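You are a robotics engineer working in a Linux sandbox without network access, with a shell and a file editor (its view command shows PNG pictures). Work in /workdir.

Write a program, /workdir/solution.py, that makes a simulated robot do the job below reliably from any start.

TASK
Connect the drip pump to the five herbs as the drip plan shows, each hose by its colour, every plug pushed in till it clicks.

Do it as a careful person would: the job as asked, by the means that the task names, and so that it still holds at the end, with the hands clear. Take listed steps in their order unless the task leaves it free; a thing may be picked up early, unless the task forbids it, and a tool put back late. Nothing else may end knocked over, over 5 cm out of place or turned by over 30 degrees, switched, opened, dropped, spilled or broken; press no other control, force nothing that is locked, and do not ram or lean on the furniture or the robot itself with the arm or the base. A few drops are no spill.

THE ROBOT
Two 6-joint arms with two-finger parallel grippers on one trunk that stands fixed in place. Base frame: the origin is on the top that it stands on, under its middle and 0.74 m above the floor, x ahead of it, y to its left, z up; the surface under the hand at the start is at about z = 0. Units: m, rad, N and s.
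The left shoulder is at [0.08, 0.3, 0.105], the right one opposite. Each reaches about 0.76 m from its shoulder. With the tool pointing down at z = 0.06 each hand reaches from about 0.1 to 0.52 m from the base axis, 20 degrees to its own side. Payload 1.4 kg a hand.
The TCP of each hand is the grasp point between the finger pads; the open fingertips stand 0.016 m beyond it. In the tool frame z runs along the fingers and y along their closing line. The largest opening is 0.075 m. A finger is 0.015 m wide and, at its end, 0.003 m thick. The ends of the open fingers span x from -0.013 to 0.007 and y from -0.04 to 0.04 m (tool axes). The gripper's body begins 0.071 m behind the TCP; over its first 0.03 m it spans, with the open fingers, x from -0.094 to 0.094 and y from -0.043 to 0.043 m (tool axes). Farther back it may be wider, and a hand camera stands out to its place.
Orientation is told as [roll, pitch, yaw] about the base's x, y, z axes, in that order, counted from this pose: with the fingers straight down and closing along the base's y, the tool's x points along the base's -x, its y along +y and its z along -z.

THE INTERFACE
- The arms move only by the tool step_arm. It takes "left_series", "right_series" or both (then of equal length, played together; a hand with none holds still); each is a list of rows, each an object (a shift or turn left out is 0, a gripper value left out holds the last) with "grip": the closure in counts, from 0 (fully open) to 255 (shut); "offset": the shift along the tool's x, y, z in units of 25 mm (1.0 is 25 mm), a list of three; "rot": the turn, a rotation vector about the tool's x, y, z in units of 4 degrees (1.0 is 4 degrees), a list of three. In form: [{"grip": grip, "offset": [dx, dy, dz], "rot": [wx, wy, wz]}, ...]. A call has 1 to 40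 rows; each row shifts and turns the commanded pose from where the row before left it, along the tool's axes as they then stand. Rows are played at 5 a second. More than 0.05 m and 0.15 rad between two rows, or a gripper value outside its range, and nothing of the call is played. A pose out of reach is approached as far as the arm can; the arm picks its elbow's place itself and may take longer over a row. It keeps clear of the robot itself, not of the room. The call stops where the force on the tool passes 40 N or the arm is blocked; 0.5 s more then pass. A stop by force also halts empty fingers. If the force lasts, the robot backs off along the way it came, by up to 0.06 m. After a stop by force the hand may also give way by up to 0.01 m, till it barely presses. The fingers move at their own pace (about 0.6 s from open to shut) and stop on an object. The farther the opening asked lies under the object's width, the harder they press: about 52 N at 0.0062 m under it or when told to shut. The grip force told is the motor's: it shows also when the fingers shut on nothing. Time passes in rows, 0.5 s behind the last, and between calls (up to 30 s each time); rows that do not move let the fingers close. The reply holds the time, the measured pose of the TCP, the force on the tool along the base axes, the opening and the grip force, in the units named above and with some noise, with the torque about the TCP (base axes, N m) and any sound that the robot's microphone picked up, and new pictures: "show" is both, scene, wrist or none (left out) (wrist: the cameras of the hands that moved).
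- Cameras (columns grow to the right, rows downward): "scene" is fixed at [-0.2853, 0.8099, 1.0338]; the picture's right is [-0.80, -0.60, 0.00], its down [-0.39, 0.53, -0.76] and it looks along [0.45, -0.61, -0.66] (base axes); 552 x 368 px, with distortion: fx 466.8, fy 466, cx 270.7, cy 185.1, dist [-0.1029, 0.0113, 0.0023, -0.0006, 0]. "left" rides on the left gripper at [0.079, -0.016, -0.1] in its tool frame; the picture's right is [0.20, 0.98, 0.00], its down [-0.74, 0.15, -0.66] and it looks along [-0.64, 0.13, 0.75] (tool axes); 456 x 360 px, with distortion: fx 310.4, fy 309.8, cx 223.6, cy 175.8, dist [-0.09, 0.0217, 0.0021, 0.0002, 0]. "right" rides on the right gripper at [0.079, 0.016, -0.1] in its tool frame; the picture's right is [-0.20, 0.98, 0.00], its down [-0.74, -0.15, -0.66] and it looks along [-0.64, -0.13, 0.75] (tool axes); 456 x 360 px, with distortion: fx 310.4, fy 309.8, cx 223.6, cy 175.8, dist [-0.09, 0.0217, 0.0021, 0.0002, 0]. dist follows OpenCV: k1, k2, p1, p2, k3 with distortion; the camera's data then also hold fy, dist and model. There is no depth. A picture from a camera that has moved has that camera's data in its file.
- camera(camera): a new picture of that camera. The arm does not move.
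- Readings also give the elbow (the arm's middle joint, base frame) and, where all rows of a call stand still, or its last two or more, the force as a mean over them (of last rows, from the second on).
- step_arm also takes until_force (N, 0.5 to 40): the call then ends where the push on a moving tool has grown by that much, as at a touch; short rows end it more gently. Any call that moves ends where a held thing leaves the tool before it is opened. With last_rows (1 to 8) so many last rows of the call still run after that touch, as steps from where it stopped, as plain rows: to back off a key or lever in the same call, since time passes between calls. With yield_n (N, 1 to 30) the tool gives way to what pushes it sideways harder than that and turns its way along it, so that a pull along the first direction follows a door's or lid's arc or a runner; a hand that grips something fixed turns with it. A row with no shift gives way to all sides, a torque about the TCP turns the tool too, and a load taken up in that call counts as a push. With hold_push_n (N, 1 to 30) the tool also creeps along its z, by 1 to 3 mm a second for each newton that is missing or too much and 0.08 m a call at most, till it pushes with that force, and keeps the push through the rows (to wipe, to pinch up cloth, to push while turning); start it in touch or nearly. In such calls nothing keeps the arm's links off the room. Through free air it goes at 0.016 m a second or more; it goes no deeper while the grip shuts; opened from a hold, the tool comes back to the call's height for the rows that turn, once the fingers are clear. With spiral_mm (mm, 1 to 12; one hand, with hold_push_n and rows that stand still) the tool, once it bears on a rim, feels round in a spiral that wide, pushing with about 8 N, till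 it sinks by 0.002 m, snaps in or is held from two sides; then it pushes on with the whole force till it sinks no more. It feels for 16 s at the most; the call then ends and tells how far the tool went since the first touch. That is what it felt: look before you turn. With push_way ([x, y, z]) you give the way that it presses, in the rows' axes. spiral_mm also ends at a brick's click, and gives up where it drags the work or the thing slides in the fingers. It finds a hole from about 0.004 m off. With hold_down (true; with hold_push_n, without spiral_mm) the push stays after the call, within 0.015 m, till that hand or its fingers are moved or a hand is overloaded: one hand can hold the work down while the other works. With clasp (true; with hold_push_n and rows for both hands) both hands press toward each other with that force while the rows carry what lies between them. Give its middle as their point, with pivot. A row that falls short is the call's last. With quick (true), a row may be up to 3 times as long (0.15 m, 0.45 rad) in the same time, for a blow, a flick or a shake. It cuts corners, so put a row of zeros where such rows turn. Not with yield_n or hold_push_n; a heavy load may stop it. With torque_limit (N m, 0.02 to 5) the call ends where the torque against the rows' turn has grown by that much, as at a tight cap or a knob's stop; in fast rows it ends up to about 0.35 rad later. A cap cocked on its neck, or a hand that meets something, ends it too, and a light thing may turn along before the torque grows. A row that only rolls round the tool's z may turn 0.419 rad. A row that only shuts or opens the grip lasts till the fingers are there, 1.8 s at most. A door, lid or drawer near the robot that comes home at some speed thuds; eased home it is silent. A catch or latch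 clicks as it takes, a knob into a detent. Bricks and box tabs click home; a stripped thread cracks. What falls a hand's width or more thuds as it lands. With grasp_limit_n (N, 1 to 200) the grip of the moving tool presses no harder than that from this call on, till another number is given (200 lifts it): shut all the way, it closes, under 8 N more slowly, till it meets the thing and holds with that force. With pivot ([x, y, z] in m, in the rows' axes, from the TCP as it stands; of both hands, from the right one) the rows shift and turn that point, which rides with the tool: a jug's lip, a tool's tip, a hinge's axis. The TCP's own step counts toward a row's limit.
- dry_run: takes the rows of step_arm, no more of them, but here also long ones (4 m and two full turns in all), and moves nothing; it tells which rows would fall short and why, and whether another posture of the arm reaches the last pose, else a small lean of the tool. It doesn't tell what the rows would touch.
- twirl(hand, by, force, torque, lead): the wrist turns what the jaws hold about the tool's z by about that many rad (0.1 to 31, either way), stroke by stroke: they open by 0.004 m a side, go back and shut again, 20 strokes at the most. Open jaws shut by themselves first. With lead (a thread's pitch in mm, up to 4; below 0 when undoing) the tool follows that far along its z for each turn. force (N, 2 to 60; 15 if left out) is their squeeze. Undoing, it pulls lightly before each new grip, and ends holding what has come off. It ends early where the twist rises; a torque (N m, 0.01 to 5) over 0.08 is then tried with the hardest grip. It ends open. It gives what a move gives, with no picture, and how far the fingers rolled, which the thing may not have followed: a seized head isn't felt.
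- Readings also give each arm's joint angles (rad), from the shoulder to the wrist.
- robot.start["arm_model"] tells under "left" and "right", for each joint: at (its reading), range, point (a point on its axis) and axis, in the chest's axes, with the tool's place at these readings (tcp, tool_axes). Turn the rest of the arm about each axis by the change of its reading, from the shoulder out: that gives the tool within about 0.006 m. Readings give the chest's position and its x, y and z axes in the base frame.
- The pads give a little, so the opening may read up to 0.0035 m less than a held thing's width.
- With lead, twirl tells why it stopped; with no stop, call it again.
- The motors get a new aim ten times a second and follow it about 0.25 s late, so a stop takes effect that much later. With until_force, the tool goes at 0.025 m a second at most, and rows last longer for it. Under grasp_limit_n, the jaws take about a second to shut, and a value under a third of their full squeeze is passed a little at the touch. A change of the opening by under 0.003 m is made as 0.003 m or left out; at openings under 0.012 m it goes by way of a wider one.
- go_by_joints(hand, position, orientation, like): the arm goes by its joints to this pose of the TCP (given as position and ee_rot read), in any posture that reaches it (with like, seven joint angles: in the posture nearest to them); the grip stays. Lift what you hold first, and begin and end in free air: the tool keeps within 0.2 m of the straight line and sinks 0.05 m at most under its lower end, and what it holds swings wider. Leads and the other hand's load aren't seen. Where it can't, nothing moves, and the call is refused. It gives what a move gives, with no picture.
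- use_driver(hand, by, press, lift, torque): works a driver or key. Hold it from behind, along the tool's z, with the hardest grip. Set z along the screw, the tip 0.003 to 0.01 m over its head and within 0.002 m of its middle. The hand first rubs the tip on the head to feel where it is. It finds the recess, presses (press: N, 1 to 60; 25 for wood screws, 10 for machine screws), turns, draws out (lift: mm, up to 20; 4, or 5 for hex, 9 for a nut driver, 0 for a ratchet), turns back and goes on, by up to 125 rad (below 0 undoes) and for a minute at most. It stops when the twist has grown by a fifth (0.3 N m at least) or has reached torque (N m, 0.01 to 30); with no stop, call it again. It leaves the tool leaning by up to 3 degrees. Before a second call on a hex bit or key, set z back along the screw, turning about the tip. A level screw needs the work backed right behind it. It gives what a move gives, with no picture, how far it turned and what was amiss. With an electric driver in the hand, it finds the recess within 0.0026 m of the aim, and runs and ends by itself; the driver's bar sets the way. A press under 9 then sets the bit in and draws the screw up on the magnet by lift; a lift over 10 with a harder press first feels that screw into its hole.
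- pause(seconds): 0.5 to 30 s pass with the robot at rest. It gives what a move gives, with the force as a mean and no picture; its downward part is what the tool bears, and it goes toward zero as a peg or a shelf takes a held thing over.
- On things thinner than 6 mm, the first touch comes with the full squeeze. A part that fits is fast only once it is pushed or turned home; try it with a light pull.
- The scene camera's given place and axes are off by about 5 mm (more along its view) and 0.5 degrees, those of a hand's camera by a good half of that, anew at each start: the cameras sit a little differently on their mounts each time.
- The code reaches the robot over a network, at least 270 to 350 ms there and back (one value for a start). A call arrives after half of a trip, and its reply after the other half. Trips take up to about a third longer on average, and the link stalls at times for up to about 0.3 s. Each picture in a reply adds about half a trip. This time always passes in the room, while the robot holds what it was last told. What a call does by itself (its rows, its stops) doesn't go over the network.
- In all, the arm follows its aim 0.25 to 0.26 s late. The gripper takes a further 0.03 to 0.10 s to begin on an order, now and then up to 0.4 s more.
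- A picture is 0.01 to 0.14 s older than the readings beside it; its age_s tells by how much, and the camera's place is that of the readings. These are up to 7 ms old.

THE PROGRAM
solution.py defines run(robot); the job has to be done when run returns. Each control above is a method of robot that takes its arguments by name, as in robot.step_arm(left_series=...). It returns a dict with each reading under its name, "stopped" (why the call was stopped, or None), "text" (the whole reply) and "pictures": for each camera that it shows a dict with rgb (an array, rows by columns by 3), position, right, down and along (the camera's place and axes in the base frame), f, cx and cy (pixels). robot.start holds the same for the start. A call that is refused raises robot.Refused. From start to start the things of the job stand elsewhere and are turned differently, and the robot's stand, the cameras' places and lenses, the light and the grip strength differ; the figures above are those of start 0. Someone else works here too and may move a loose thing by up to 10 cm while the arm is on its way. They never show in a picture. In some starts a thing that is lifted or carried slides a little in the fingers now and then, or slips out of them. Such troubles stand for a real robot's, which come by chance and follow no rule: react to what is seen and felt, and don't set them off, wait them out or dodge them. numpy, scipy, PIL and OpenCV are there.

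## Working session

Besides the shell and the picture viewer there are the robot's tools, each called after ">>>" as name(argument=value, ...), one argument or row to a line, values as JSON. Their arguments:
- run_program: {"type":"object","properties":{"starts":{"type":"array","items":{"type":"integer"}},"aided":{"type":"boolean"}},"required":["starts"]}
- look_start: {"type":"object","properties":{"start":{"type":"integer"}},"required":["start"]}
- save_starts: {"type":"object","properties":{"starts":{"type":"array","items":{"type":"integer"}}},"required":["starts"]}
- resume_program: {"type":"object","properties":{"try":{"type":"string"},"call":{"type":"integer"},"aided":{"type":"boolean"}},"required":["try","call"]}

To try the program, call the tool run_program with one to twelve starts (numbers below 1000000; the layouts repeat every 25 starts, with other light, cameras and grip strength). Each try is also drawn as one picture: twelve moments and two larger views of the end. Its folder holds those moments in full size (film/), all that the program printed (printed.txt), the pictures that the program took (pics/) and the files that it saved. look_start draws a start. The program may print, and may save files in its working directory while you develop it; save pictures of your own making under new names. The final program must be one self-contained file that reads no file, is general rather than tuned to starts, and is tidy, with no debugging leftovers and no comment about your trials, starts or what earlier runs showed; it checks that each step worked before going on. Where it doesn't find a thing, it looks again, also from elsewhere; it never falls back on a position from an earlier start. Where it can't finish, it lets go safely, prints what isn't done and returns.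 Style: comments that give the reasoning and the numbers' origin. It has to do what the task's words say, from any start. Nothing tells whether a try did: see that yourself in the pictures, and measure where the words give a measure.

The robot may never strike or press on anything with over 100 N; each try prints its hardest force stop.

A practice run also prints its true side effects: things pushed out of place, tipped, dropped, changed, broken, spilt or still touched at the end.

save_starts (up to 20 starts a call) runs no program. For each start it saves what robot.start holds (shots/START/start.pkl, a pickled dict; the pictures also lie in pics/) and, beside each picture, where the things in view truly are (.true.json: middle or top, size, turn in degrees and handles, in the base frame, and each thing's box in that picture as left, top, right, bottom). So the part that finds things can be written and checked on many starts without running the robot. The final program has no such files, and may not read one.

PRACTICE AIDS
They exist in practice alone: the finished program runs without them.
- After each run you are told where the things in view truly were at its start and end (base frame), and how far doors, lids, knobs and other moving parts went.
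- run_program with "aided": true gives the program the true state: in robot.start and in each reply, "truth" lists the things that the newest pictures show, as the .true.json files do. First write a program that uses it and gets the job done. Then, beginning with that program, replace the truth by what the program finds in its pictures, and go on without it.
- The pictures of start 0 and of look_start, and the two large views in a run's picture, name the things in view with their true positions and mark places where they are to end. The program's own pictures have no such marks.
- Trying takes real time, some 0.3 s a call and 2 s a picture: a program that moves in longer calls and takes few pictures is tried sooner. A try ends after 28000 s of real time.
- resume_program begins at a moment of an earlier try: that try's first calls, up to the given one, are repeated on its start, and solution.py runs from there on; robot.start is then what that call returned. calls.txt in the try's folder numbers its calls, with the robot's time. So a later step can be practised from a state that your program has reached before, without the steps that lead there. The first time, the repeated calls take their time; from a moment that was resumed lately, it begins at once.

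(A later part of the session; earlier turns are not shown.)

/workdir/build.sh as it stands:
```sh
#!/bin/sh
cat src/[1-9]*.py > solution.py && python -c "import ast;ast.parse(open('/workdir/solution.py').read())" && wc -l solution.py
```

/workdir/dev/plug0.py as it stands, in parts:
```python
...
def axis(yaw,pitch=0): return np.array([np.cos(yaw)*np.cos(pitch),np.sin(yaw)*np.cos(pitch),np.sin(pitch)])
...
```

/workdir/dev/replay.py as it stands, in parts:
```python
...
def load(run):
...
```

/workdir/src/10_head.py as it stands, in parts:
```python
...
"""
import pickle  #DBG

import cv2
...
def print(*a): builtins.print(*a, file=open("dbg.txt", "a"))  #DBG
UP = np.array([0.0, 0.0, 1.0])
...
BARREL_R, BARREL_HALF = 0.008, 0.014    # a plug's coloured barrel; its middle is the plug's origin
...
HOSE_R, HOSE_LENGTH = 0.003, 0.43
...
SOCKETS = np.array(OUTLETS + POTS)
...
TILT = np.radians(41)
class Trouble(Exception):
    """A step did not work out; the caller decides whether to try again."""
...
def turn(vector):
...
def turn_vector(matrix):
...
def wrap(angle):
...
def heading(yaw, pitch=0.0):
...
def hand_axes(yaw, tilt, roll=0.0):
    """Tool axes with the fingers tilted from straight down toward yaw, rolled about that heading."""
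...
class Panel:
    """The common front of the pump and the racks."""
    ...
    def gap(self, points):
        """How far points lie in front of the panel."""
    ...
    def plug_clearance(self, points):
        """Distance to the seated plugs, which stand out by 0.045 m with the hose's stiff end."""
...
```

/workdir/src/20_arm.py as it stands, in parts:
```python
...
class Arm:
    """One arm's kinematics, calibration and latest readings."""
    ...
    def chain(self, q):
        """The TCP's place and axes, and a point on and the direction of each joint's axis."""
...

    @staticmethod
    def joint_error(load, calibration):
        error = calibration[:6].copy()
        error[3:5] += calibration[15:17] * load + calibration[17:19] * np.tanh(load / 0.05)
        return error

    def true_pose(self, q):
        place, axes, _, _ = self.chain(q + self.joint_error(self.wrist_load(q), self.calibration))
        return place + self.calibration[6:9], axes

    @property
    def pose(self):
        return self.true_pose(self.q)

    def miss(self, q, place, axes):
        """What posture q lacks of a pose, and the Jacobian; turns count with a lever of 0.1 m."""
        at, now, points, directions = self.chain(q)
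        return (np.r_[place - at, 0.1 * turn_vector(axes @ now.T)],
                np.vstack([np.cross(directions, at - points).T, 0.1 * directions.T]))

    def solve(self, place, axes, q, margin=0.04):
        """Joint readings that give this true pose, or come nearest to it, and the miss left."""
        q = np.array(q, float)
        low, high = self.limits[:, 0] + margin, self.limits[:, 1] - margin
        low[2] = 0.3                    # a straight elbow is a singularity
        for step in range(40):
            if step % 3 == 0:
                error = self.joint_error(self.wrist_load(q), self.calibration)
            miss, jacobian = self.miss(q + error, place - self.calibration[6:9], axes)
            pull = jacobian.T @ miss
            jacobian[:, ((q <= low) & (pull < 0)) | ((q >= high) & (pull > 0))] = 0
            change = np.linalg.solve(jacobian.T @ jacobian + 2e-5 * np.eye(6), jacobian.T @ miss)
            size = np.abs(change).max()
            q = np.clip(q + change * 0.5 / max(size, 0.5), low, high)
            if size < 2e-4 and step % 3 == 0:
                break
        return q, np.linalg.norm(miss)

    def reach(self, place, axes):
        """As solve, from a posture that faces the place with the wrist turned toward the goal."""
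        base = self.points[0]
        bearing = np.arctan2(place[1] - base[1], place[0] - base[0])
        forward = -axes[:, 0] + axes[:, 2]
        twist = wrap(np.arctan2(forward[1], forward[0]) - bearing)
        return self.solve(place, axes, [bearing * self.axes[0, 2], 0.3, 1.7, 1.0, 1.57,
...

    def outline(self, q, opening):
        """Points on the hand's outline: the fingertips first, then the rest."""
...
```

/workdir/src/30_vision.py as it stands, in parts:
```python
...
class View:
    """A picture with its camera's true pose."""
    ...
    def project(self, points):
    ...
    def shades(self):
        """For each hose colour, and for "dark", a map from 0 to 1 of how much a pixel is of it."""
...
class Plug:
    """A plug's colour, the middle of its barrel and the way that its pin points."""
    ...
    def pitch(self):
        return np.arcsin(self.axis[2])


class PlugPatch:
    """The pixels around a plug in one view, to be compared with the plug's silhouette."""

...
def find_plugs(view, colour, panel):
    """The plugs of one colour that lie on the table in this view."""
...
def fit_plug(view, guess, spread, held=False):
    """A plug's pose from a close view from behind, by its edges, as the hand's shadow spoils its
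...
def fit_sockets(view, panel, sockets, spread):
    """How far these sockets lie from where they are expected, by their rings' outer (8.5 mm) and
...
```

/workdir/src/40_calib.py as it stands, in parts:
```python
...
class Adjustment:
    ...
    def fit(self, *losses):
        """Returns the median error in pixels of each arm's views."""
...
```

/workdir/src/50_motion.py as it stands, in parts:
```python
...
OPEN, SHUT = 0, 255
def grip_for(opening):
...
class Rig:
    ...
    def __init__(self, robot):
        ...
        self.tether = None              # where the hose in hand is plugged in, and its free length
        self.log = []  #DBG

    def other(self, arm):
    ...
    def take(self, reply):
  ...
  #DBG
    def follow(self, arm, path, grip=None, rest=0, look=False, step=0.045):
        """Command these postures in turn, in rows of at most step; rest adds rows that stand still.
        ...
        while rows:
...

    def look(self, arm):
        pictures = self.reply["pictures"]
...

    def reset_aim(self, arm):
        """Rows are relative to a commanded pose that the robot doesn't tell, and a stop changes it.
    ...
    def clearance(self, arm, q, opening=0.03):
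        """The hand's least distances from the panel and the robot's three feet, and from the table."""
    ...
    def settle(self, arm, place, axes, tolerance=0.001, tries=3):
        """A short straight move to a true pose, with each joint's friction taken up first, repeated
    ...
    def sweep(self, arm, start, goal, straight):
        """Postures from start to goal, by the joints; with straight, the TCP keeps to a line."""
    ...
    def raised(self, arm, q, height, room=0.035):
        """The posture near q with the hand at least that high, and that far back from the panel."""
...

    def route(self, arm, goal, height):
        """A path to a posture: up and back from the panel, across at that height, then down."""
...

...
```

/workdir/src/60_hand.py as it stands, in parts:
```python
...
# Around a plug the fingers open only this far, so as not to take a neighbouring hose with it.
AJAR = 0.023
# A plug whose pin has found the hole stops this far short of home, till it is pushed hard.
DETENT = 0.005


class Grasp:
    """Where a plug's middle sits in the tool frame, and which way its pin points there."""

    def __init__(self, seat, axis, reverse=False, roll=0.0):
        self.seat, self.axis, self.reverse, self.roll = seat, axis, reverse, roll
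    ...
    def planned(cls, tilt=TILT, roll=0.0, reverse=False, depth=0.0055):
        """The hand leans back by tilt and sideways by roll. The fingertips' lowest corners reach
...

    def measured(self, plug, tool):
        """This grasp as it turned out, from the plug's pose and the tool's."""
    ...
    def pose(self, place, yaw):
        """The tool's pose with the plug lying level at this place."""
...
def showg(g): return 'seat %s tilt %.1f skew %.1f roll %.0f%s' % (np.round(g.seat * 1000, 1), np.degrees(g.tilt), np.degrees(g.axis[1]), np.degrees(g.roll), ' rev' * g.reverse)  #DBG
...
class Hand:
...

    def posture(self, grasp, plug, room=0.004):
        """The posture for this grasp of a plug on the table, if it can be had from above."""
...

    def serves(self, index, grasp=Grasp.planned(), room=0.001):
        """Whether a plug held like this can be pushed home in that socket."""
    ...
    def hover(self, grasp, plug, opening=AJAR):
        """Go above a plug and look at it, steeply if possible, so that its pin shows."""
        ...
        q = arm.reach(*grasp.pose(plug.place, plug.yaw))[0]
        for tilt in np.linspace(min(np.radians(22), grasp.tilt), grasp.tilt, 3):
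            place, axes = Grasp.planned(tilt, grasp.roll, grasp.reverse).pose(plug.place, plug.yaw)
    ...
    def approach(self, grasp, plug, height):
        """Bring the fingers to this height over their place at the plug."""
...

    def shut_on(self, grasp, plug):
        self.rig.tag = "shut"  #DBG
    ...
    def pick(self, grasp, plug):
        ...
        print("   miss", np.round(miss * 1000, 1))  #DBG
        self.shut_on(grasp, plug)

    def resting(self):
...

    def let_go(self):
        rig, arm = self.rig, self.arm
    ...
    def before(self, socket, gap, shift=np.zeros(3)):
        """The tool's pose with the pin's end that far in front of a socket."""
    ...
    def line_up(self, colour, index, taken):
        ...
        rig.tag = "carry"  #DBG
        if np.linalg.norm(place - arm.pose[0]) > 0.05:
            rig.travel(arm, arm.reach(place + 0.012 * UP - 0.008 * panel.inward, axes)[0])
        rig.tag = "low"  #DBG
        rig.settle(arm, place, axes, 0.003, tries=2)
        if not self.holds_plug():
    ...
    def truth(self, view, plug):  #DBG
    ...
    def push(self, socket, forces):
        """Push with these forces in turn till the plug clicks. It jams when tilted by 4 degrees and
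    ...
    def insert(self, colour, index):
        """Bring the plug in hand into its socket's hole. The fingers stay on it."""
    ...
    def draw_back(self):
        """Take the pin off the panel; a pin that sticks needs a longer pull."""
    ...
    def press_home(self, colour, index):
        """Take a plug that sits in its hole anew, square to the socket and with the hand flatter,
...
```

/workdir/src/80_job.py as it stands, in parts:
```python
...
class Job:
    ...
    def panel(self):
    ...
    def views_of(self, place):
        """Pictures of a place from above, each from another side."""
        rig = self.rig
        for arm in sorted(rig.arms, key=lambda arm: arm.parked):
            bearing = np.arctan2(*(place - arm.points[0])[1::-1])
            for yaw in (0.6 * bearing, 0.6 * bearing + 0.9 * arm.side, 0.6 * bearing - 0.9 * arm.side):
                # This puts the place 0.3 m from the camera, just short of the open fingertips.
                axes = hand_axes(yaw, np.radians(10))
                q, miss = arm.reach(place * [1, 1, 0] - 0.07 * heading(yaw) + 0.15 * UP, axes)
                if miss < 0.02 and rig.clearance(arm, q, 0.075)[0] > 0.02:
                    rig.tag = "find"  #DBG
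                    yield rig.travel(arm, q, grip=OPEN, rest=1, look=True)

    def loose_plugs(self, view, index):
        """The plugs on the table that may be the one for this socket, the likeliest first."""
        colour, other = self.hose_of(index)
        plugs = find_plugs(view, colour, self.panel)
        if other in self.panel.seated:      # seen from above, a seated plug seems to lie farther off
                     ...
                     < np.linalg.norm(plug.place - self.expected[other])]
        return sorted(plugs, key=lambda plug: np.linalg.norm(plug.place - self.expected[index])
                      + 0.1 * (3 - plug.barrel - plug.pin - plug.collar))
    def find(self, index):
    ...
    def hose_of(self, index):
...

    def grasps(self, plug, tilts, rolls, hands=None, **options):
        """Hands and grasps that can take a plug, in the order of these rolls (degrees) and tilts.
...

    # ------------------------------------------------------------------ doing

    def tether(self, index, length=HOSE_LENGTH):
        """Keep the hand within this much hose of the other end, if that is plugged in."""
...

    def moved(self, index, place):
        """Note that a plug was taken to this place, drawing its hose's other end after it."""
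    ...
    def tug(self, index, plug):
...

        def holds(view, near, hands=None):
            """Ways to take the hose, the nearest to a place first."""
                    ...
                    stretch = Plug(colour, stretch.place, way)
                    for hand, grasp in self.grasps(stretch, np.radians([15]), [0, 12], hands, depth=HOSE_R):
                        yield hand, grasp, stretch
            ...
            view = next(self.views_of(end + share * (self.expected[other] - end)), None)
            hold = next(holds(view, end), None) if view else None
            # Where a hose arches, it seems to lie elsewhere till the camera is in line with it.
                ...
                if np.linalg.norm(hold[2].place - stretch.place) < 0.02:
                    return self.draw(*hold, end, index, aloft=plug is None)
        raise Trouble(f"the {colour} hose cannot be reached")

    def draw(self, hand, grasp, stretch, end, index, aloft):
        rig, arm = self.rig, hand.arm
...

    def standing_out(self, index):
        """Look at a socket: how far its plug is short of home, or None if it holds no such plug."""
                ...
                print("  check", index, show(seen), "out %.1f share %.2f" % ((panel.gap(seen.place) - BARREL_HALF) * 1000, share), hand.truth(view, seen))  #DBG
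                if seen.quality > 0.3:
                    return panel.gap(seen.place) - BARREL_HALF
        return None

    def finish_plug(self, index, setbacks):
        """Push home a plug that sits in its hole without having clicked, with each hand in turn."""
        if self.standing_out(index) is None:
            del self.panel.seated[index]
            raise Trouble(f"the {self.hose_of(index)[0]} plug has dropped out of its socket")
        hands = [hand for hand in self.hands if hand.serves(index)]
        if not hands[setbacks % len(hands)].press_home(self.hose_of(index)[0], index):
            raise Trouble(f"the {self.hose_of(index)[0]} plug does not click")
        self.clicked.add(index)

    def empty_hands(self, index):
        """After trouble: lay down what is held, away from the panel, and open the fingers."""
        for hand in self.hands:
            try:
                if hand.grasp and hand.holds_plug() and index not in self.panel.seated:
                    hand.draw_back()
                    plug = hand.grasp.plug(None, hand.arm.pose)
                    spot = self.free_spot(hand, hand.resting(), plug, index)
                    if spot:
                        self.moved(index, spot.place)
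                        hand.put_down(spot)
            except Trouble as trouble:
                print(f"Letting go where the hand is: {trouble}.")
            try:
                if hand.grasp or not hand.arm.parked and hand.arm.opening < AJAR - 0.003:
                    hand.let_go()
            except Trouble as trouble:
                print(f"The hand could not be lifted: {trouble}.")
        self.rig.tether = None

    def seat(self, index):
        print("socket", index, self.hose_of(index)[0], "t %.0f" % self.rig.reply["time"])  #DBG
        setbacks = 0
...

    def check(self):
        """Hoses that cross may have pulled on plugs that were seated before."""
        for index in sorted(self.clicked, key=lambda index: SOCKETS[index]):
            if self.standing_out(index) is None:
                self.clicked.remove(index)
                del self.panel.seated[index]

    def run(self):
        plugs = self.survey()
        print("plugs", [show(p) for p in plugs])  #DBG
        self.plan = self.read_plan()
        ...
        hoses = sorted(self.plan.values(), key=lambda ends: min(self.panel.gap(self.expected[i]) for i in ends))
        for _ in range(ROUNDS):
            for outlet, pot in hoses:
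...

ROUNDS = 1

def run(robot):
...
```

```bash
cd /workdir && python - <<'EOF'
import re
p='src/50_motion.py'; s=open(p).read()
a=s.index('    def follow(self'); b=s.index('    def look(self')
s=s[:a]+'''    @staticmethod
    def rows(start, goal, step, turn_step):
        """Rows of at most these lengths that lead straight from one read pose to another."""
        (place, axes), rows = start, []
        rotation = turn_vector(axes.T @ goal[1])
        count = int(max(np.linalg.norm(goal[0] - place) / step, np.linalg.norm(rotation) / turn_step)) + 1
        for _ in range(count):
            rows.append({"offset": (axes.T @ (goal[0] - place) / count / 0.025).tolist(),
                         "rot": (rotation / count / np.radians(4)).tolist()})
            axes = axes @ turn(rotation / count)
        return rows

    def follow(self, arm, path, grip=None, rest=0, look=False, step=0.045, **options):
        """Command these postures in turn, in rows of at most step; rest adds rows that stand still.
        With look, it returns the hand camera's View."""
        rows, arm.parked = [], False
        for q in path:
            goal = arm.chain(q)[:2]
            rows += self.rows(arm.aim, goal, step, 0.14)
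            arm.slack = np.clip(arm.slack + q - arm.command, -Arm.FRICTION, Arm.FRICTION)
            arm.command, arm.aim = q, goal
        rows = rows + [{} for _ in range(rest)] or [{}]
        if grip is not None:
            rows[0]["grip"] = grip
        while rows:
            now, rows = rows[:40], rows[40:]
            reply = self.take(self.robot.step_arm(**{arm.name + "_series": now}, **options,
                                                  show="wrist" if look and not rows else "none"))
            if reply["stopped"] or "out of reach" in reply["text"]:
                self.reset_aim(arm)
                raise Trouble(f"the {arm.name} arm {reply['stopped'] or 'fell short of its goal'}")
        return self.look(arm) if look else None

    def admits(self, arm, path):
        """Whether the robot, which knows its own shape, would follow this path to its end."""
        poses = [arm.aim] + [arm.chain(q)[:2] for q in path[::-1 - len(path) // 40][::-1]]
        rows = [row for start, goal in zip(poses, poses[1:]) for row in self.rows(start, goal, 1, 4)]
        return "fall short" not in self.robot.dry_run(**{arm.name + "_series": rows})["text"]

'''+s[b:]
a=s.index('    def route(self')
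s=s[:a]+'''    def route(self, arm, goal, height=0.08):
        """A path to a posture, or None: up and back from the panel, across at a height that clears
        the seated plugs, then down. The other arm is first moved out of the way."""
        if np.abs(arm.command - arm.q).max() > 0.04:    # the aim drifts by about 1 mm a call
            self.reset_aim(arm)
        first, last = self.raised(arm, arm.q, height), self.raised(arm, goal, height)
        middle = arm.reach(np.array([0.26, 0.2 * arm.side, 0.15]), hand_axes(0, np.radians(25)))[0]
        tight = []
        for stops, straight in (([], True), ([], False), ([middle], True), ([middle], False)):
            stops = [first] + stops + [last]
            across = [q for a, b in zip(stops, stops[1:]) for q in self.sweep(arm, a, b, straight)]
            room, lowest = np.min([self.clearance(arm, q) for q in across], axis=0)
            if room < 0.002 or lowest < 0.02 or not all(self.within_tether(arm.true_pose(q)[0]) for q in across):
                print("   no route", round(room, 3), round(lowest, 3))  #DBG
                continue
            path = self.sweep(arm, arm.q, first, True) + across + self.sweep(arm, last, goal, True)
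            path = [q for before, q in zip([arm.q] + path, path) if np.abs(q - before).max() > 1e-3] or [goal]
            spare = min(room - 0.012, lowest - height + 0.015)
            if spare < 0:
                tight.append((spare, path))
            elif self.admits(arm, path):
                return path
            else: print("   not admitted", self.tag)  #DBG
        if tight: print("   tight route", [round(float(o[0]), 3) for o in tight])  #DBG
        return next((path for _, path in sorted(tight, key=lambda option: -option[0])
                     if self.admits(arm, path)), None)

    def within_tether(self, places, slack=0.0):
        if not self.tether:
            return np.ones(np.shape(places)[:-1], bool)
        anchor, length = self.tether
        return np.linalg.norm(places - anchor, axis=-1) < length - slack

    def travel(self, arm, goal, height=0.08, **options):
        self.park(self.other(arm))
        path = self.route(arm, goal, height)
        if not path:
            raise Trouble(f"the {arm.name} arm has no clear way")
        return self.follow(arm, path, **options)

    def park(self, arm):
        """Swing an arm aside, stretched so far that its elbow leaves the middle too."""
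        if not arm.parked:
            aside = arm.reach(np.array([0.2, 0.54 * arm.side, 0.19]), hand_axes(1.0 * arm.side, 0.4))[0]
            path = self.route(arm, aside, 0.09)
            if not path:
                raise Trouble(f"the {arm.name} arm has no clear way aside")
            self.follow(arm, path)
            arm.parked = True

'''
s=s.replace('''        the seated plugs, then down. The other arm is first moved out of the way."""''','''        the seated plugs, then down."""''')
s=s.replace('''        self.log = []  #DBG''','''        self.log, self.tag = [], ""  #DBG''')
open(p,'w').write(s)

p='src/60_hand.py'; s=open(p).read()
s=s.replace('''AJAR = 0.023
''','''AJAR = 0.023
# Opened this far they let the barrel turn between them, but not swing away.
CAGE = 0.019
# Grips in N. The pads' friction is about 1, so a light grip slips at some 15 N, long before a
# snagged hose tears. Only the push needs the full one.
LIGHT, FULL = 8, 200
# From this tilt the camera sees a plug's pin over its barrel, and the wrist can take most headings.
STEEP = np.radians(22)
''')
a=s.index('    def posture(self'); b=s.index('    def serves(self')
s=s[:a]+'''    def posture(self, grasp, plug, room=0.005):
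        """The posture for this grasp of a plug on the table, if it can be had from above with that
        much room. Where room is asked for, the joints keep 0.15 rad in reserve, too."""
        rig, arm = self.rig, self.arm
        place, axes = grasp.pose(plug.place, plug.yaw)
        q, miss = arm.reach(place, axes)
        reserve = np.minimum(q - arm.limits[:, 0], arm.limits[:, 1] - q).min()
        if miss > 0.002 or room and reserve < 0.15 or rig.clearance(arm, q, AJAR)[0] < room:
            return None
        above, miss = arm.solve(place + 0.05 * UP, axes, q)
        if miss > 0.01 or rig.clearance(arm, above, AJAR)[0] < room - 0.004:
            return None
        points = arm.outline(q, AJAR)[:14]
        between = (points[:, None] + np.linspace(0, 1, 5)[:, None, None, None] * (points - points[:, None]))
        return q if rig.panel.plug_clearance(between.reshape(-1, 3)) > room - 0.001 else None

    def can_get_to(self, grasp, plug):
        """As posture, but also asks the robot, for which the other arm has to make way."""
        q = self.posture(grasp, plug)
        if q is None:
            return False
        self.rig.park(self.rig.other(self.arm))
        return self.rig.route(self.arm, q) is not None

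'''+s[b:]
s=s.replace('np.linspace(min(np.radians(22), grasp.tilt), grasp.tilt, 3)','np.linspace(min(STEEP, grasp.tilt), grasp.tilt, 3)')
a=s.index('    def shut_on(self'); b=s.index('    def let_go(self')
s=s[:a]+'''    def squeeze(self, force):
        self.rig.follow(self.arm, [], grip=SHUT, rest=1, grasp_limit_n=force)

    def shut_on(self, grasp, plug, force):
        self.rig.tag = "shut"  #DBG
        self.squeeze(force)
        if not self.holds_plug():
            print("   gap", self.arm.opening)  #DBG
            raise Trouble(f"the fingers did not close on the {plug.colour} plug alone")
        # Closing centres the plug between the fingers and turns it square to them.
        self.grasp = grasp.measured(plug, self.arm.pose)
        self.grasp.seat[1] = self.grasp.axis[1] = 0
        self.grasp.axis /= np.linalg.norm(self.grasp.axis)
        print("   expect ", showg(self.grasp), "gap", self.arm.opening)  #DBG

    def holds_plug(self):
        return 0.0125 < self.arm.opening < 0.018      # the pads give, so a barrel reads 0.0145

    def pick(self, grasp, plug):
        """Take a plug from the table, starting from hover."""
        self.rig.tag = "near"  #DBG
        self.approach(grasp, plug, 0.018)
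        if not grasp.reverse:
            # A last look, in nearly the final posture, takes out what the calibration has missed.
            # That is mostly sideways, by the wrist's play.
            view, aside = self.rig.look(self.arm), heading(plug.yaw + np.pi / 2)
            near = max((fit_plug(view, plug.shifted(step * aside), np.array([0.002, 0.002, 0.0012, 0.04, 0.02]))
                        for step in (0, -0.007, 0.007)), key=lambda fit: fit.quality)
            print("   near", show(near))  #DBG
            if near.quality > 0.38:
                plug, off = near, abs((near.place - plug.place) @ aside)
                if off > 0.003:
                    self.approach(grasp, plug, 0.018)
        self.rig.tag = "down"  #DBG
        miss = self.approach(grasp, plug, 0)
        print("   miss", np.round(miss * 1000, 1))  #DBG
        self.shut_on(grasp, plug, LIGHT)

    def resting(self, depth=0.002):
        """How the hand stands to lay its load down. However that sits, the fingers clear the table."""
        return Grasp.planned(min(self.grasp.tilt, TILT), reverse=self.grasp.reverse, depth=depth)

    def lower(self, grasp, spot, height=0.08):
        rig, arm = self.rig, self.arm
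        rig.tag = "put"  #DBG
        place, axes = grasp.pose(spot.place, spot.yaw)
        rig.travel(arm, arm.reach(place + 0.02 * UP, axes)[0], height)
        rig.slide(arm, place + 0.003 * UP, axes, rest=1, step=0.007)
        rig.settle(arm, place, axes, tries=1)

    def put_down(self, spot, height=0.08):
        self.lower(self.resting(), spot, height)
        self.let_go()

    def regrasp(self, spot):
        """Lay the plug on a bare spot and take it anew, level and with the hand tilted for the panel.
        The hose would swing a freed plug round, so the fingers stay close beside it meanwhile."""
        rig, arm = self.rig, self.arm
        resting, held, flat = self.resting(0.004), self.grasp, Grasp.planned()
        self.lower(resting, spot)
        if not self.holds_plug():
            raise Trouble(f"the {spot.colour} plug has slipped from the fingers")
        self.grasp = None
        rig.follow(arm, [], grip=grip_for(CAGE), rest=1)

        def caged(seat, slides):
            """Where the plug lies, seen relative to the fingers, which keep it centred."""
            rig.tag = "caged"  #DBG
            view = rig.look(arm)
            guess = Plug(spot.colour, view.tool[0] + view.tool[1] @ seat, spot.axis)
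            guess.place[2] = BARREL_R
            seen = max((fit_plug(view, guess.shifted(slide * spot.axis), np.array([0.002, 0.0012, 0.0015, 0.09, 0.01]), True)
                        for slide in slides), key=lambda fit: fit.quality)
            print("   caged", show(seen), "moved", np.round(turn(-spot.yaw * UP) @ (seen.place - guess.place) * 1000, 1), "turned %.0f" % np.degrees(wrap(seen.yaw - spot.yaw)), "gap", arm.opening, self.truth(view, seen))  #DBG
            if seen.quality < 0.33:
                raise Trouble(f"the {spot.colour} plug has left the fingers")
            change = seen.place - guess.place
            return guess.shifted(change @ spot.axis * spot.axis + change * UP)

        plug = caged(held.seat, (0, -0.007, 0.007))
        rig.tag = "tilt"  #DBG
        path = [arm.q]
        for tilt in np.linspace(resting.tilt, TILT, 8):
            path.append(arm.solve(*Grasp.planned(tilt, depth=0.0035).pose(plug.place, spot.yaw), path[-1])[0])
        rig.follow(arm, [q + arm.command - arm.q for q in path], rest=2)
        plug = caged(flat.measured(plug, arm.pose).seat, (0, -0.005, 0.005))
        miss = self.approach(flat, plug, 0)
        print("   miss", np.round(miss * 1000, 1))  #DBG
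        self.shut_on(flat, plug, LIGHT)

'''+s[b:]
s=s.replace('''        rig.tag = "low"  #DBG
        rig.settle''','''            self.squeeze(FULL)
        rig.tag = "low"  #DBG
        rig.settle''')
s=s.replace('''        if np.linalg.norm(place - arm.pose[0]) > 0.05:
            rig.travel(arm, arm.reach(place + 0.012 * UP - 0.008 * panel.inward, axes)[0])
            self.squeeze(FULL)
''','''        if np.linalg.norm(place - arm.pose[0]) > 0.04:
            rig.travel(arm, arm.reach(place + 0.012 * UP - 0.008 * panel.inward, axes)[0])
        self.squeeze(FULL)
''')
s=s.replace('''        self.shut_on(grasp, plug)
        rig.heard = ""''','''        self.shut_on(grasp, plug, FULL)
        rig.heard = ""''')
open(p,'w').write(s)

p='src/30_vision.py'; s=open(p).read()
s=s.replace('''        return np.arcsin(self.axis[2])
''','''        return np.arcsin(self.axis[2])

    def shifted(self, shift):
        return Plug(self.colour, self.place + shift, self.axis)
''')
open(p,'w').write(s)
EOF
grep -n "def line_up" -A32 src/60_hand.py | head -50
```

```text
216:    def line_up(self, colour, index, taken):
217-        """Measure the socket and the plug, which may have slid since it was taken, in one picture."""
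218-        rig, arm, panel = self.rig, self.arm, self.rig.panel
219-        socket = panel.socket(index)
220-        # From a little below and aside the camera sees the whole ring over the plug.
221-        place, axes = self.before(socket, 0.012, -0.012 * UP - 0.0067 * arm.side * panel.left)
222-        rig.tag = "carry"  #DBG
223-        if np.linalg.norm(place - arm.pose[0]) > 0.04:
224-            rig.travel(arm, arm.reach(place + 0.012 * UP - 0.008 * panel.inward, axes)[0])
225-        self.squeeze(FULL)
226-        rig.tag = "low"  #DBG
227-        rig.settle(arm, place, axes, 0.003, tries=2)
228-        if not self.holds_plug():
229-            raise Trouble(f"the {colour} plug has slipped from the fingers")
230-        view = rig.look(arm)
231-        plug = fit_plug(view, taken.plug(colour, view.tool), np.array([0.001, 0.0007, 0.0015, 0.012, 0.008]), True)
232-        # From behind the pitch shows only to 2 degrees, so only a clear change is believed.
233-        turned = fit_plug(view, plug, np.array([0.001, 0.0004, 0.0012, 0.012, 0.1]), True)
234-        print("   in hand", showg(taken.measured(plug, view.tool)), "q %.2f" % plug.quality, "turned %.1f q %.2f" % (np.degrees(turned.pitch - plug.pitch), turned.quality), self.truth(view, plug))  #DBG
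235-        if abs(turned.pitch - plug.pitch) > np.radians(4.5) and turned.quality > plug.quality + 0.03:
236-            plug = turned
237-        self.grasp = taken.measured(plug, view.tool)
238-        offset, quality = fit_sockets(view, panel, socket[None], np.array([0.001, 0.003, 0.003]))
239-        print("   ring", np.round(offset * 1000, 1), "q %.2f" % quality)  #DBG
240-        self.sockets[index] = socket + offset * (quality > 0.3)
241-        # The tank's and the plants' room is drawn generously, and 4 mm of that may be used up.
242-        if not self.serves(index, self.grasp, -0.004):
243-            raise Trouble(f"the {colour} plug sits badly in the fingers")
244-        return self.sockets[index]
245-
246-    def truth(self, view, plug):  #DBG
247-        T = [t for t in self.rig.reply.get("truth", []) if t["name"] == plug.colour + " plug"]  #DBG
248-        if not T: return ""  #DBG
```

```bash
cd /workdir && python - <<'EOF'
p='src/60_hand.py'; s=open(p).read()
old=s[s.index('        plug = fit_plug(view, taken.plug(colour, view.tool)'):s.index('        # From behind the pitch shows only')]
s=s.replace(old,'''        guess, spread = taken.plug(colour, view.tool), np.array([0.001, 0.0007, 0.0015, 0.012, 0.008])
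        plug = fit_plug(view, guess, spread, True)
        if plug.quality < 0.43:         # weak for a plug in hand: it may have slid out of that range
            slid = max((fit_plug(view, guess.shifted(ahead * guess.axis + up * UP), spread, True)
                        for ahead in (-0.01, -0.005, 0, 0.005) for up in (-0.005, 0.002)), key=lambda fit: fit.quality)
            print("   slid?", "q %.2f -> %.2f" % (plug.quality, slid.quality), np.round((slid.place - guess.place) * 1000, 1))  #DBG
            if slid.quality > plug.quality + 0.04:
                plug = slid
''')
s=s.replace('''        if not self.serves(index, self.grasp, -0.004):''','''        if plug.quality < 0.33 or not self.serves(index, self.grasp, -0.004):''')
open(p,'w').write(s)

p='src/80_job.py'; s=open(p).read()
s=s.replace('''                if miss < 0.02 and rig.clearance(arm, q, 0.075)[0] > 0.02:
                    rig.tag = "find"  #DBG
                    yield rig.travel(arm, q, grip=OPEN, rest=1, look=True)
''','''                if miss < 0.02 and rig.clearance(arm, q, 0.075)[0] > 0.02:
                    rig.tag = "find"  #DBG
                    rig.park(rig.other(arm))
                    path = rig.route(arm, q)
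                    if path:
                        yield rig.follow(arm, path, grip=OPEN, rest=1, look=True)
''')
a=s.index('        plugs = find_plugs(view, colour, self.panel)'); b=s.index('        return sorted(plugs, key=lambda plug: np.linalg.norm(plug.place - self.expected[index])')
s=s[:a]+'''        plugs = [plug for plug in find_plugs(view, colour, self.panel) if self.panel.gap(plug.place) > 0]
        if other in self.panel.seated:      # seen from above, a seated plug seems to lie on the table
            seated = self.panel.socket(other) - np.outer([0.005, 0.025], self.panel.inward)
            width = 2 * BARREL_R * view.focal / np.linalg.norm(seated[0] - view.place)
            plugs = [plug for plug in plugs
                     if np.linalg.norm(view.project(seated) - plug.pixel, axis=1).min() > width]
        else:
            plugs = [plug for plug in plugs if np.linalg.norm(plug.place - self.expected[index])
                     < np.linalg.norm(plug.place - self.expected[other])]
'''+s[b:]

a=s.index('    def grasps(self'); b=s.index('    # ------------------------------------------------------------------ doing')
s=s[:a]+'''    def grasps(self, plug, hands, tilts, rolls, **options):
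        """Hands and grasps that can take a plug, in the order of these rolls (degrees) and tilts.
        Next to the panel or to an arm's foot the hand has to lean away."""
        for roll in np.radians([way * roll for roll in rolls for way in ((1, -1) if roll else (1,))]):
            for tilt in tilts:
                grasp = Grasp.planned(tilt, roll, **options)
                for hand in sorted(hands, key=lambda hand: hand.arm.parked):
                    if hand.can_get_to(grasp, plug):
                        yield hand, grasp

    def choose(self, plug, index, setbacks):
        """A hand and grasp for a plug: if possible from behind, and by a hand that can seat it."""
        servers = [hand for hand in self.hands if hand.serves(index)]
        others = [hand for hand in self.hands if hand not in servers]
        tilts = [STEEP, STEEP / 3, TILT][::-1 if setbacks % 2 else 1]
        for rolls in ([0, 12], [22, 30]):
            for hands, reverse in ((servers, False), (others, False), (self.hands, True)):
                for way in self.grasps(plug, hands, tilts, rolls, reverse=reverse):
                    return way
        return None

    def spots(self, colour, near, yaw, view=None):
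        """Places and headings on the open table, within the tether's reach. First come those nearest
        to a place and to yaw(places), and on which a view shows no other hose."""
        places = np.array([(x, y, BARREL_R) for x in np.arange(0.18, 0.35, 0.015)
                           for y in np.arange(-0.48, 0.49, 0.015)])
        places = places[self.rig.within_tether(places, 0.05)]
        yaws = np.radians(np.arange(-135, 136, 15))
        # A turn by 0.1 rad counts like a shift by 0.01 m, and a hose in the way like 0.2 m.
        cost = (np.linalg.norm(places - near, axis=1)[:, None]
                + 0.1 * np.abs(wrap(yaws - np.reshape(yaw(places), (-1, 1)))))
        if view and len(places):
            taken = np.max([shade for name, shade in view.shades.items() if name != colour], axis=0)
            taken = cv2.GaussianBlur(taken, (0, 0), 0.01 * view.focal / 0.28)
            for along in (-0.018, 0, 0.018):
                points = places[:, None] + along * heading(yaws, 0 * yaws).T
                pixels = view.project(points.reshape(-1, 3)).reshape(*cost.shape, 2).astype(np.float32)
                cost += 0.4 * cv2.remap(taken, pixels, None, cv2.INTER_LINEAR, borderValue=0.15)
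        tried = []
        for i, k in zip(*np.unravel_index(np.argsort(cost, axis=None), cost.shape)):
            if not any(k == j and np.linalg.norm(places[i] - place) < 0.04 for place, j in tried):
                tried.append((places[i], k))
                yield Plug(colour, places[i], heading(yaws[k]))

    def regrasp_spot(self, hand, plug, view):
        """Where a hand can take a plug anew, with the wrist well inside its range."""
        for spot in self.spots(plug.colour, plug.place, lambda _: plug.yaw, view):
            bearing = np.arctan2(*(spot.place - hand.arm.points[0])[1::-1])
            if abs(wrap(spot.yaw - bearing)) < np.radians(60) and all(
                    hand.posture(Grasp.planned(tilt), spot, 0.02) is not None for tilt in (TILT, STEEP)):
                return spot
        raise Trouble(f"there is no room to take the {plug.colour} plug anew")

    def handover_spot(self, hand, grasp, index, view):
        """Where a hand can leave a plug for one that seats it. Once let go, the plug turns to point
        away from the hose's other end, give or take 25 degrees."""
        colour, other = self.hose_of(index)
        servers = [server for server in self.hands if server.serves(index)]

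        def away(places):
            return np.arctan2(*(places - self.expected[other]).T[1::-1])

        for spot in self.spots(colour, self.panel.socket(index) - 0.17 * self.panel.inward, away, view):
            sprung = [Plug(colour, spot.place, heading(away(spot.place) + swing)) for swing in (-0.45, 0.45)]
            if hand.posture(grasp.upright(), spot, 0.015) is not None and any(
                    all(server.posture(Grasp.planned(STEEP), plug, 0.015) is not None for plug in sprung)
                    for server in servers):
                return spot
        raise Trouble(f"there is no room to hand the {colour} plug over")

    def resting_spot(self, hand, grasp, plug):
        """The spot nearest to a place and heading where a hand can lay down what it holds."""
        for spot in self.spots(plug.colour, plug.place, lambda _: plug.yaw):
            if hand.posture(grasp.upright(), spot, 0.02) is not None:
                return spot
        raise Trouble(f"there is no room to lay the {plug.colour} hose down")

'''+s[b:]

a=s.index('    def tether(self'); b=s.index('    def moved(self')
s=s[:a]+'''    def tether(self, index):
        """Keep the hand within the hose's length of its other end, if that is plugged in."""
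        other = self.hose_of(index)[1]
        anchor = self.panel.socket(other) - 0.04 * self.panel.inward
        self.rig.tether = (anchor, HOSE_LENGTH + 0.02) if other in self.panel.seated else None

'''+s[b:]

s=s.replace('''        def holds(view, near, hands=None):''','''        def holds(view, near, hands):''')
s=s.replace('''self.grasps(stretch, np.radians([15]), [0, 12], hands, depth=HOSE_R)''','''self.grasps(stretch, hands, np.radians([15]), [0, 12], depth=HOSE_R)''')
s=s.replace('''hold = next(holds(view, end), None) if view else None''','''hold = next(holds(view, end, self.hands), None) if view else None''')
s=s.replace('''return self.draw(*hold, end, index, aloft=plug is None)''','''return self.draw(*hold, end, index)''')
a=s.index('    def draw(self'); b=s.index('    def standing_out(self')
s=s[:a]+'''    def draw(self, hand, grasp, stretch, end, index):
        rig, arm = self.rig, hand.arm
        tail = np.linalg.norm(stretch.place - end)
        # Toward the robot and along the hose, so that the plug has to follow.
        ideal = stretch.shifted(0.06 * (stretch.place - end) / tail - 0.15 * self.panel.inward)
        self.tether(index)
        if rig.tether:                  # only the hose that is seen to be there can be counted on
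            anchor, length = rig.tether
            rig.tether = anchor, min(length, np.linalg.norm(stretch.place - anchor) + 0.07)
        spot = self.resting_spot(hand, grasp, ideal)
        rig.tag = "hose"  #DBG
        hand.approach(grasp, stretch, 0.018)
        rig.look(arm)  #DBG
        hand.approach(grasp, stretch, 0)
        hand.squeeze(LIGHT / 2)         # a hose that is held fast then runs through the fingers
        print("   gap", arm.opening, "to", show(spot))  #DBG
        if not 0.6 * 2 * HOSE_R < arm.opening < 1.4 * 2 * HOSE_R:
            raise Trouble(f"the fingers did not close on the {stretch.colour} hose alone")
        hand.grasp = grasp
        hand.put_down(spot, 0.05)
        self.moved(index, spot.place + tail * (end - spot.place) / np.linalg.norm(end - spot.place) * [1, 1, 0])

    def pick_up(self, hand, grasp, plug, index):
        """Look at a plug once more from close by, as it may have been moved meanwhile, and take it."""
        view = hand.hover(grasp, plug)
        seen = [p for p in self.loose_plugs(view, index)
                if np.linalg.norm(p.place - plug.place) < 0.03 and abs(p.axis @ plug.axis) > 0.8]
        print("   seen", [show(p) for p in seen])  #DBG
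        if seen:
            plug = Plug(plug.colour, seen[0].place, seen[0].axis * np.sign(seen[0].axis @ plug.axis))
        if not grasp.reverse:           # this also finds white, which may not show in the hand's shadow
            fit = fit_plug(view, plug, np.array([0.003, 0.0015 if seen else 0.003, 0.0015, 0.08, 0.08]))
            print("   fit ", show(fit), hand.truth(view, fit))  #DBG
            if fit.quality > 0.38:
                plug, seen = fit, True
        if not seen:
            raise Trouble(f"the {plug.colour} plug is not where it was seen")
        hand.pick(grasp, plug)

    def fetch(self, index, setbacks):
        """Bring a loose plug to its socket, or at least to where it is easier to take."""
        plug = self.find(index)
        way = self.choose(plug, index, setbacks) if plug and setbacks % 3 < 2 else None
        if not way:
            return self.tug(index, plug)
        hand, grasp = way
        self.tether(index)
        onward = hand.serves(index) and not grasp.reverse
        spot = self.regrasp_spot(hand, plug, plug.view) if onward else self.handover_spot(hand, grasp, index, plug.view)
        print("  take", hand.arm.name, showg(grasp), "regrasp" if onward else "hand over", show(spot), "t %.0f" % self.rig.reply["time"])  #DBG
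        self.rig.tether = None
        self.pick_up(hand, grasp, plug, index)
        self.tether(index)
        self.moved(index, spot.place)
        if not onward:
            return hand.put_down(spot)
        hand.regrasp(spot)
        self.moved(index, self.panel.socket(index) - 0.06 * self.panel.inward)
        socket = hand.insert(plug.colour, index)
        self.panel.seated[index] = plug.colour
        # Push fits take up to 25 N. More than 21 N takes a flatter hand than the table allows.
        if hand.push(socket, (4, 10, 16, 21)):
            self.clicked.add(index)
            hand.let_go()
        elif hand.press_home(plug.colour, index):
            self.clicked.add(index)

'''+s[b:]

s=s.replace('''                if seen.quality > 0.3:
                    return panel.gap(seen.place) - BARREL_HALF''','''                print("    ring q %.2f" % fit_sockets(view, panel, panel.socket(index)[None], np.array([0.002, 0.002, 0.001]))[1])  #DBG
                if seen.quality > 0.5 or seen.quality > 0.35 and share > 0.5:
                    return panel.gap(seen.place) - BARREL_HALF''')
a=s.index('    def finish_plug(self'); b=s.index('    def seat(self')
s=s[:a]+'''    def finish_plug(self, index, setbacks):
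        """Push home a plug that sits in its hole without having clicked, with each hand in turn."""
        colour, out = self.hose_of(index)[0], self.standing_out(index)
        if out is None:
            del self.panel.seated[index]
            raise Trouble(f"the {colour} plug has dropped out of its socket")
        hands = [hand for hand in self.hands if hand.serves(index)]
        # One that looks home and has withstood the hardest push has clicked unheard.
        if not (setbacks and out < DETENT / 3 or hands[setbacks % len(hands)].press_home(colour, index)):
            raise Trouble(f"the {colour} plug does not click")
        self.clicked.add(index)

    def empty_hands(self, index):
        """After trouble: lay down what is held, away from the panel, and open the fingers."""
        for hand in self.hands:
            try:
                if hand.grasp and hand.holds_plug() and index not in self.panel.seated:
                    hand.draw_back()
                    plug = hand.grasp.plug(self.hose_of(index)[0], hand.arm.pose)
                    spot = self.resting_spot(hand, hand.resting(), plug)
                    self.moved(index, spot.place)
                    hand.put_down(spot)
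            except Trouble as trouble:
                print(f"Letting go where the hand is: {trouble}.")
            try:
                if hand.grasp or not hand.arm.parked and hand.arm.opening < AJAR - 0.002:
                    hand.let_go()
            except Trouble as trouble:
                print(f"The hand could not be lifted: {trouble}.")
        self.rig.tether = None

'''+s[b:]
a=s.index('    def check(self'); b=s.index('    def run(self')
s=s[:a]+'''    def check(self):
        """Hoses that cross may have pulled on plugs that were seated before."""
        for index in sorted(self.clicked, key=lambda index: SOCKETS[index]):
            out = self.standing_out(index)
            if out is None or out > DETENT / 2:
                self.clicked.remove(index)
            if out is None:
                del self.panel.seated[index]

'''+s[b:]
s=s.replace('ROUNDS = 1','ROUNDS = 2')
open(p,'w').write(s)

p='src/60_hand.py'; s=open(p).read()
s=s.replace('''    def measured(self, plug, tool):''','''    def upright(self):
        return Grasp(self.seat, self.axis, self.reverse)

    def measured(self, plug, tool):''')
open(p,'w').write(s)
EOF
./build.sh && python -c "import solution" && cat > tmp/t.py <<'EOF'
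exec(open('/workdir/dev/replay.py').read())
import time
start,log=load('023_start0')
class R:
    start=start
    def dry_run(self,**k): return {'text':'ok'}
job=Job(R()); rig=job.rig; rig.panel=Panel(*log[-1]['panel'])
for a,c in zip(rig.arms,log[-1]['cals']): a.calibration=c; a.parked=True
job.plan={'blue':(0,5),'yellow':(1,8),'red':(2,6),'white':(3,7),'green':(4,9)}
for a in rig.arms:
    q,m=a.reach(np.array([0.2,0.54*a.side,0.19]),hand_axes(1.0*a.side,0.4)); print(q,m,a.chain(q)[2][2]); a.q=a.command=q
for idx,pl,yaw,oth in ((5,(0.381,0.085),90,(0.39,-0.38)),(6,(0.339,0.185),88,(.37,-.27)),(7,(0.227,0.123),87,(.2,-.34)),(5,(0.19,0.017),135,(0.3,-0.43)),(3,(0.158,-0.182),-129,None),(8,(0.092,-0.186),-103,(0.19,0.28)),(9,(0.318,-0.26),-100,(.3,.2)),(0,(0.357,-0.007),-64,None),(0,(0.1,0.1),180,None),(5,(0.104,0.40),150,None)):
    t=time.time(); col,o=job.hose_of(idx); rig.panel.seated={}
    if oth is None: rig.panel.seated={o:col}; job.expected[o]=rig.panel.socket(o)-0.06*rig.panel.inward
    else: job.expected[o]=np.r_[oth,0.008]
    p=Plug(col,np.r_[pl,0.008],heading(np.radians(yaw))); rig.tether=None
    w=job.choose(p,idx,0)
    if not w: print(idx,pl,yaw,'none',time.time()-t); continue
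    h,g=w; job.tether(idx); on=h.serves(idx) and not g.reverse
    sp=job.regrasp_spot(h,p,None) if on else job.handover_spot(h,g,idx,None)
    print(idx,pl,yaw,h.arm.name,showg(g),on,show(sp),round(time.time()-t,1))
EOF
python tmp/t.py; rm -f dbg.txt
```

```text
1758 solution.py
[-1.04704522 -0.18715674  1.74644697  1.11385307  1.5992012  -0.11173547] 1.90869498968101e-05 [0.04564197 0.27452097 0.36459025]
[-1.02947549 -0.1723288   1.73357104  1.11253605  1.54179748 -0.03084938] 1.5052633540961499e-05 [ 0.04720546 -0.2785858   0.36519193]Traceback (most recent call last):
  File "/workdir/tmp/t.py", line 20, in <module>
    sp=job.regrasp_spot(h,p,None) if on else job.handover_spot(h,g,idx,None)
                                             ~~~~~~~~~~~~~~~~~^^^^^^^^^^^^^^
  File "<string>", line 1529, in handover_spot
Trouble: there is no room to hand the blue plug over
```

```bash
cd /workdir && python - <<'EOF'
p='src/80_job.py'; s=open(p).read()
a=s.index('    def choose(self'); b=s.index('    def spots(self')
s=s[:a]+'''    def choose(self, plug, index, setbacks):
        """A hand and grasp for a plug, the spot to take it to, and whether that hand goes on from
        there to the socket. For that it has to reach the socket and take the plug from behind."""
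        servers = [hand for hand in self.hands if hand.serves(index)]
        others = [hand for hand in self.hands if hand not in servers]
        tilts = [STEEP, STEEP / 3, TILT][::-1 if setbacks % 2 else 1]
        fallback = None
        for rolls in ([0, 12], [22, 30]):
            for hands, reverse in ((servers, False), (others, False), (servers, True), (others, True)):
                for hand, grasp in itertools.islice(self.grasps(plug, hands, tilts, rolls, reverse=reverse), 1):
                    onward = hand in servers and not reverse
                    spot = (self.regrasp_spot(hand, plug) if onward
                            else self.handover_spot(hand, grasp, plug, index, servers))
                    if spot:
                        return hand, grasp, spot, onward
                    fallback = fallback or (hand, grasp)
        if fallback:                    # at least nearer to the socket
            nearer = Plug(plug.colour, self.panel.socket(index) - 0.17 * self.panel.inward, plug.axis)
            return *fallback, self.resting_spot(*fallback, nearer), False
        return None

'''+s[b:]
a=s.index('    def regrasp_spot(self'); b=s.index('    def resting_spot(self')
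s=s[:a]+'''    def regrasp_spot(self, hand, plug):
        """Where a hand can take a plug anew, with the wrist well inside its range."""
        return next((spot for spot in self.spots(plug.colour, plug.place, lambda _: plug.yaw, plug.view)
                     if hand.twist(spot.place, spot.yaw) < np.radians(60)
                     and all(hand.posture(Grasp.planned(tilt), spot, 0.02) is not None for tilt in (TILT, STEEP))), None)

    def handover_spot(self, hand, grasp, plug, index, servers):
        """Where a hand can leave a plug for one that seats it. Once let go, the plug turns to point
        away from the hose's other end, give or take the 25 degrees left here of the wrist's 110."""
        def away(places):
            return np.arctan2(*(places - self.expected[self.hose_of(index)[1]]).T[1::-1])

        for spot in self.spots(plug.colour, self.panel.socket(index) - 0.17 * self.panel.inward, away, plug.view):
            sprung = Plug(plug.colour, spot.place, heading(away(spot.place)))
            takers = [server for server in servers if server.twist(spot.place, sprung.yaw) < np.radians(85)]
            if (takers and abs(wrap(spot.yaw - sprung.yaw)) < np.radians(50)
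                    and hand.posture(grasp.upright(), spot, 0.015) is not None
                    and any(taker.posture(Grasp.planned(STEEP), sprung, 0.015) is not None for taker in takers)):
                return spot
        return None

'''+s[b:]
old=s[s.index('        plug = self.find(index)\n        way = self.choose'):s.index('        print("  take"')]
s=s.replace(old,'''        plug = self.find(index)
        self.tether(index)
        way = self.choose(plug, index, setbacks) if plug and setbacks % 3 < 2 else None
        self.rig.tether = None
        if not way:
            return self.tug(index, plug)
        hand, grasp, spot, onward = way
''')
s=s.replace('''        self.rig.tether = None
        self.pick_up(''','''        self.pick_up(''')
open(p,'w').write(s)

p='src/60_hand.py'; s=open(p).read()
s=s.replace('''    def can_get_to(self''','''    def twist(self, place, yaw):
        """How far a heading is from that of the arm, seen from above, when it reaches for a place."""
        return abs(wrap(yaw - self.arm.bearing(place)))

    def can_get_to(self''')
s=s.replace('''        self.rig.park(self.rig.other(self.arm))
        return self.rig.route(self.arm, q) is not None''','''        rig = self.rig
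        tether, rig.tether = rig.tether, None       # the way there is made with empty hands
        rig.park(rig.other(self.arm))
        path, rig.tether = rig.route(self.arm, q), tether
        return path is not None''')
open(p,'w').write(s)
p='src/20_arm.py'; s=open(p).read()
s=s.replace('''    def reach(self, place, axes):''','''    def bearing(self, place):
        return np.arctan2(place[1] - self.points[0, 1], place[0] - self.points[0, 0])

    def reach(self, place, axes):''')
s=s.replace('''        base = self.points[0]
        bearing = np.arctan2(place[1] - base[1], place[0] - base[0])
        forward = -axes[:, 0] + axes[:, 2]
''','''        bearing, forward = self.bearing(place), axes[:, 2] - axes[:, 0]
''')
open(p,'w').write(s)
p='src/80_job.py'; s=open(p).read()
s=s.replace('bearing = np.arctan2(*(place - arm.points[0])[1::-1])','bearing = arm.bearing(place)')
open(p,'w').write(s)
p='src/10_head.py'; s=open(p).read()
s=s.replace('import pickle  #DBG\n','import itertools\nimport pickle  #DBG\n')
open(p,'w').write(s)
s=open('tmp/t.py').read()
a=s.index("    w=job.choose")
s=s[:a]+'''    p.view=None; job.tether(idx); w=job.choose(p,idx,0)
    if not w: print(idx,pl,yaw,'none',time.time()-t); continue
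    h,g,sp,on=w
    print(idx,pl,yaw,h.arm.name,showg(g),on,show(sp),round(time.time()-t,1))
'''
open('tmp/t.py','w').write(s)
EOF
./build.sh; python tmp/t.py
```

```text
1770 solution.py
[-1.04704522 -0.18715674  1.74644697  1.11385307  1.5992012  -0.11173547] 1.90869498968101e-05 [0.04564197 0.27452097 0.36459025]
[-1.02947549 -0.1723288   1.73357104  1.11253605  1.54179748 -0.03084938] 1.5052633540961499e-05 [ 0.04720546 -0.2785858   0.36519193]
5 (0.381, 0.085) 90 left seat [-0.5  0.  15.5] tilt 22.0 skew -0.0 roll -12 rev False blue [240. 375.   8.] yaw 120 pitch 0.0 q 0.00 4.7
6 (0.339, 0.185) 88 left seat [-0.3  0.  13.6] tilt 7.3 skew 0.0 roll -12 True red [315. 210.   8.] yaw 30 pitch 0.0 q 0.00 0.2
7 (0.227, 0.123) 87 left seat [-1.3  0.  13.4] tilt 22.0 skew -0.0 roll 0 rev False white [255. 315.   8.] yaw 90 pitch 0.0 q 0.00 6.5
5 (0.19, 0.017) 135 left seat [-1.3  0.  13.4] tilt 22.0 skew -0.0 roll 0 rev False blue [270. 345.   8.] yaw 105 pitch 0.0 q 0.00 5.1
3 (0.158, -0.182) -129 left seat [-1.3  0.  13.4] tilt 22.0 skew 0.0 roll 0 True white [ 180. -165.    8.] yaw -135 pitch 0.0 q 0.00 0.1
   no route 0.0 0.08
   no route -0.03 0.08
8 (0.092, -0.186) -103 left seat [ 1.3  0.  19. ] tilt 41.0 skew 0.0 roll 22 False yellow [ 255. -300.    8.] yaw -75 pitch 0.0 q 0.00 7.5
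9 (0.318, -0.26) -100 right seat [-0.3  0.  13.6] tilt 7.3 skew 0.0 roll 12 True green [ 315. -255.    8.] yaw -30 pitch 0.0 q 0.00 0.1
0 (0.357, -0.007) -64 left seat [-1.3  0.  13.4] tilt 22.0 skew 0.0 roll 0 True blue [300.   0.   8.] yaw -60 pitch 0.0 q 0.00 0.1
0 (0.1, 0.1) 180 right seat [-1.3  0.  13.4] tilt 22.0 skew 0.0 roll 0 True blue [180. 150.   8.] yaw 135 pitch 0.0 q 0.00 0.1
   no route -0.001 0.08
   tight route [-0.002, -0.002, -0.002]
5 (0.104, 0.4) 150 left seat [-1.3  0.  13.4] tilt 22.0 skew 0.0 roll 0 True blue [180. 405.   8.] yaw 90 pitch 0.0 q 0.00 0.2
```

```bash
cd /workdir && ./build.sh && sed -i 's/^        for _ in range(ROUNDS):/        hoses = hoses[:1]\n        for _ in range(1):/' solution.py
```

```text
1770 solution.py
```

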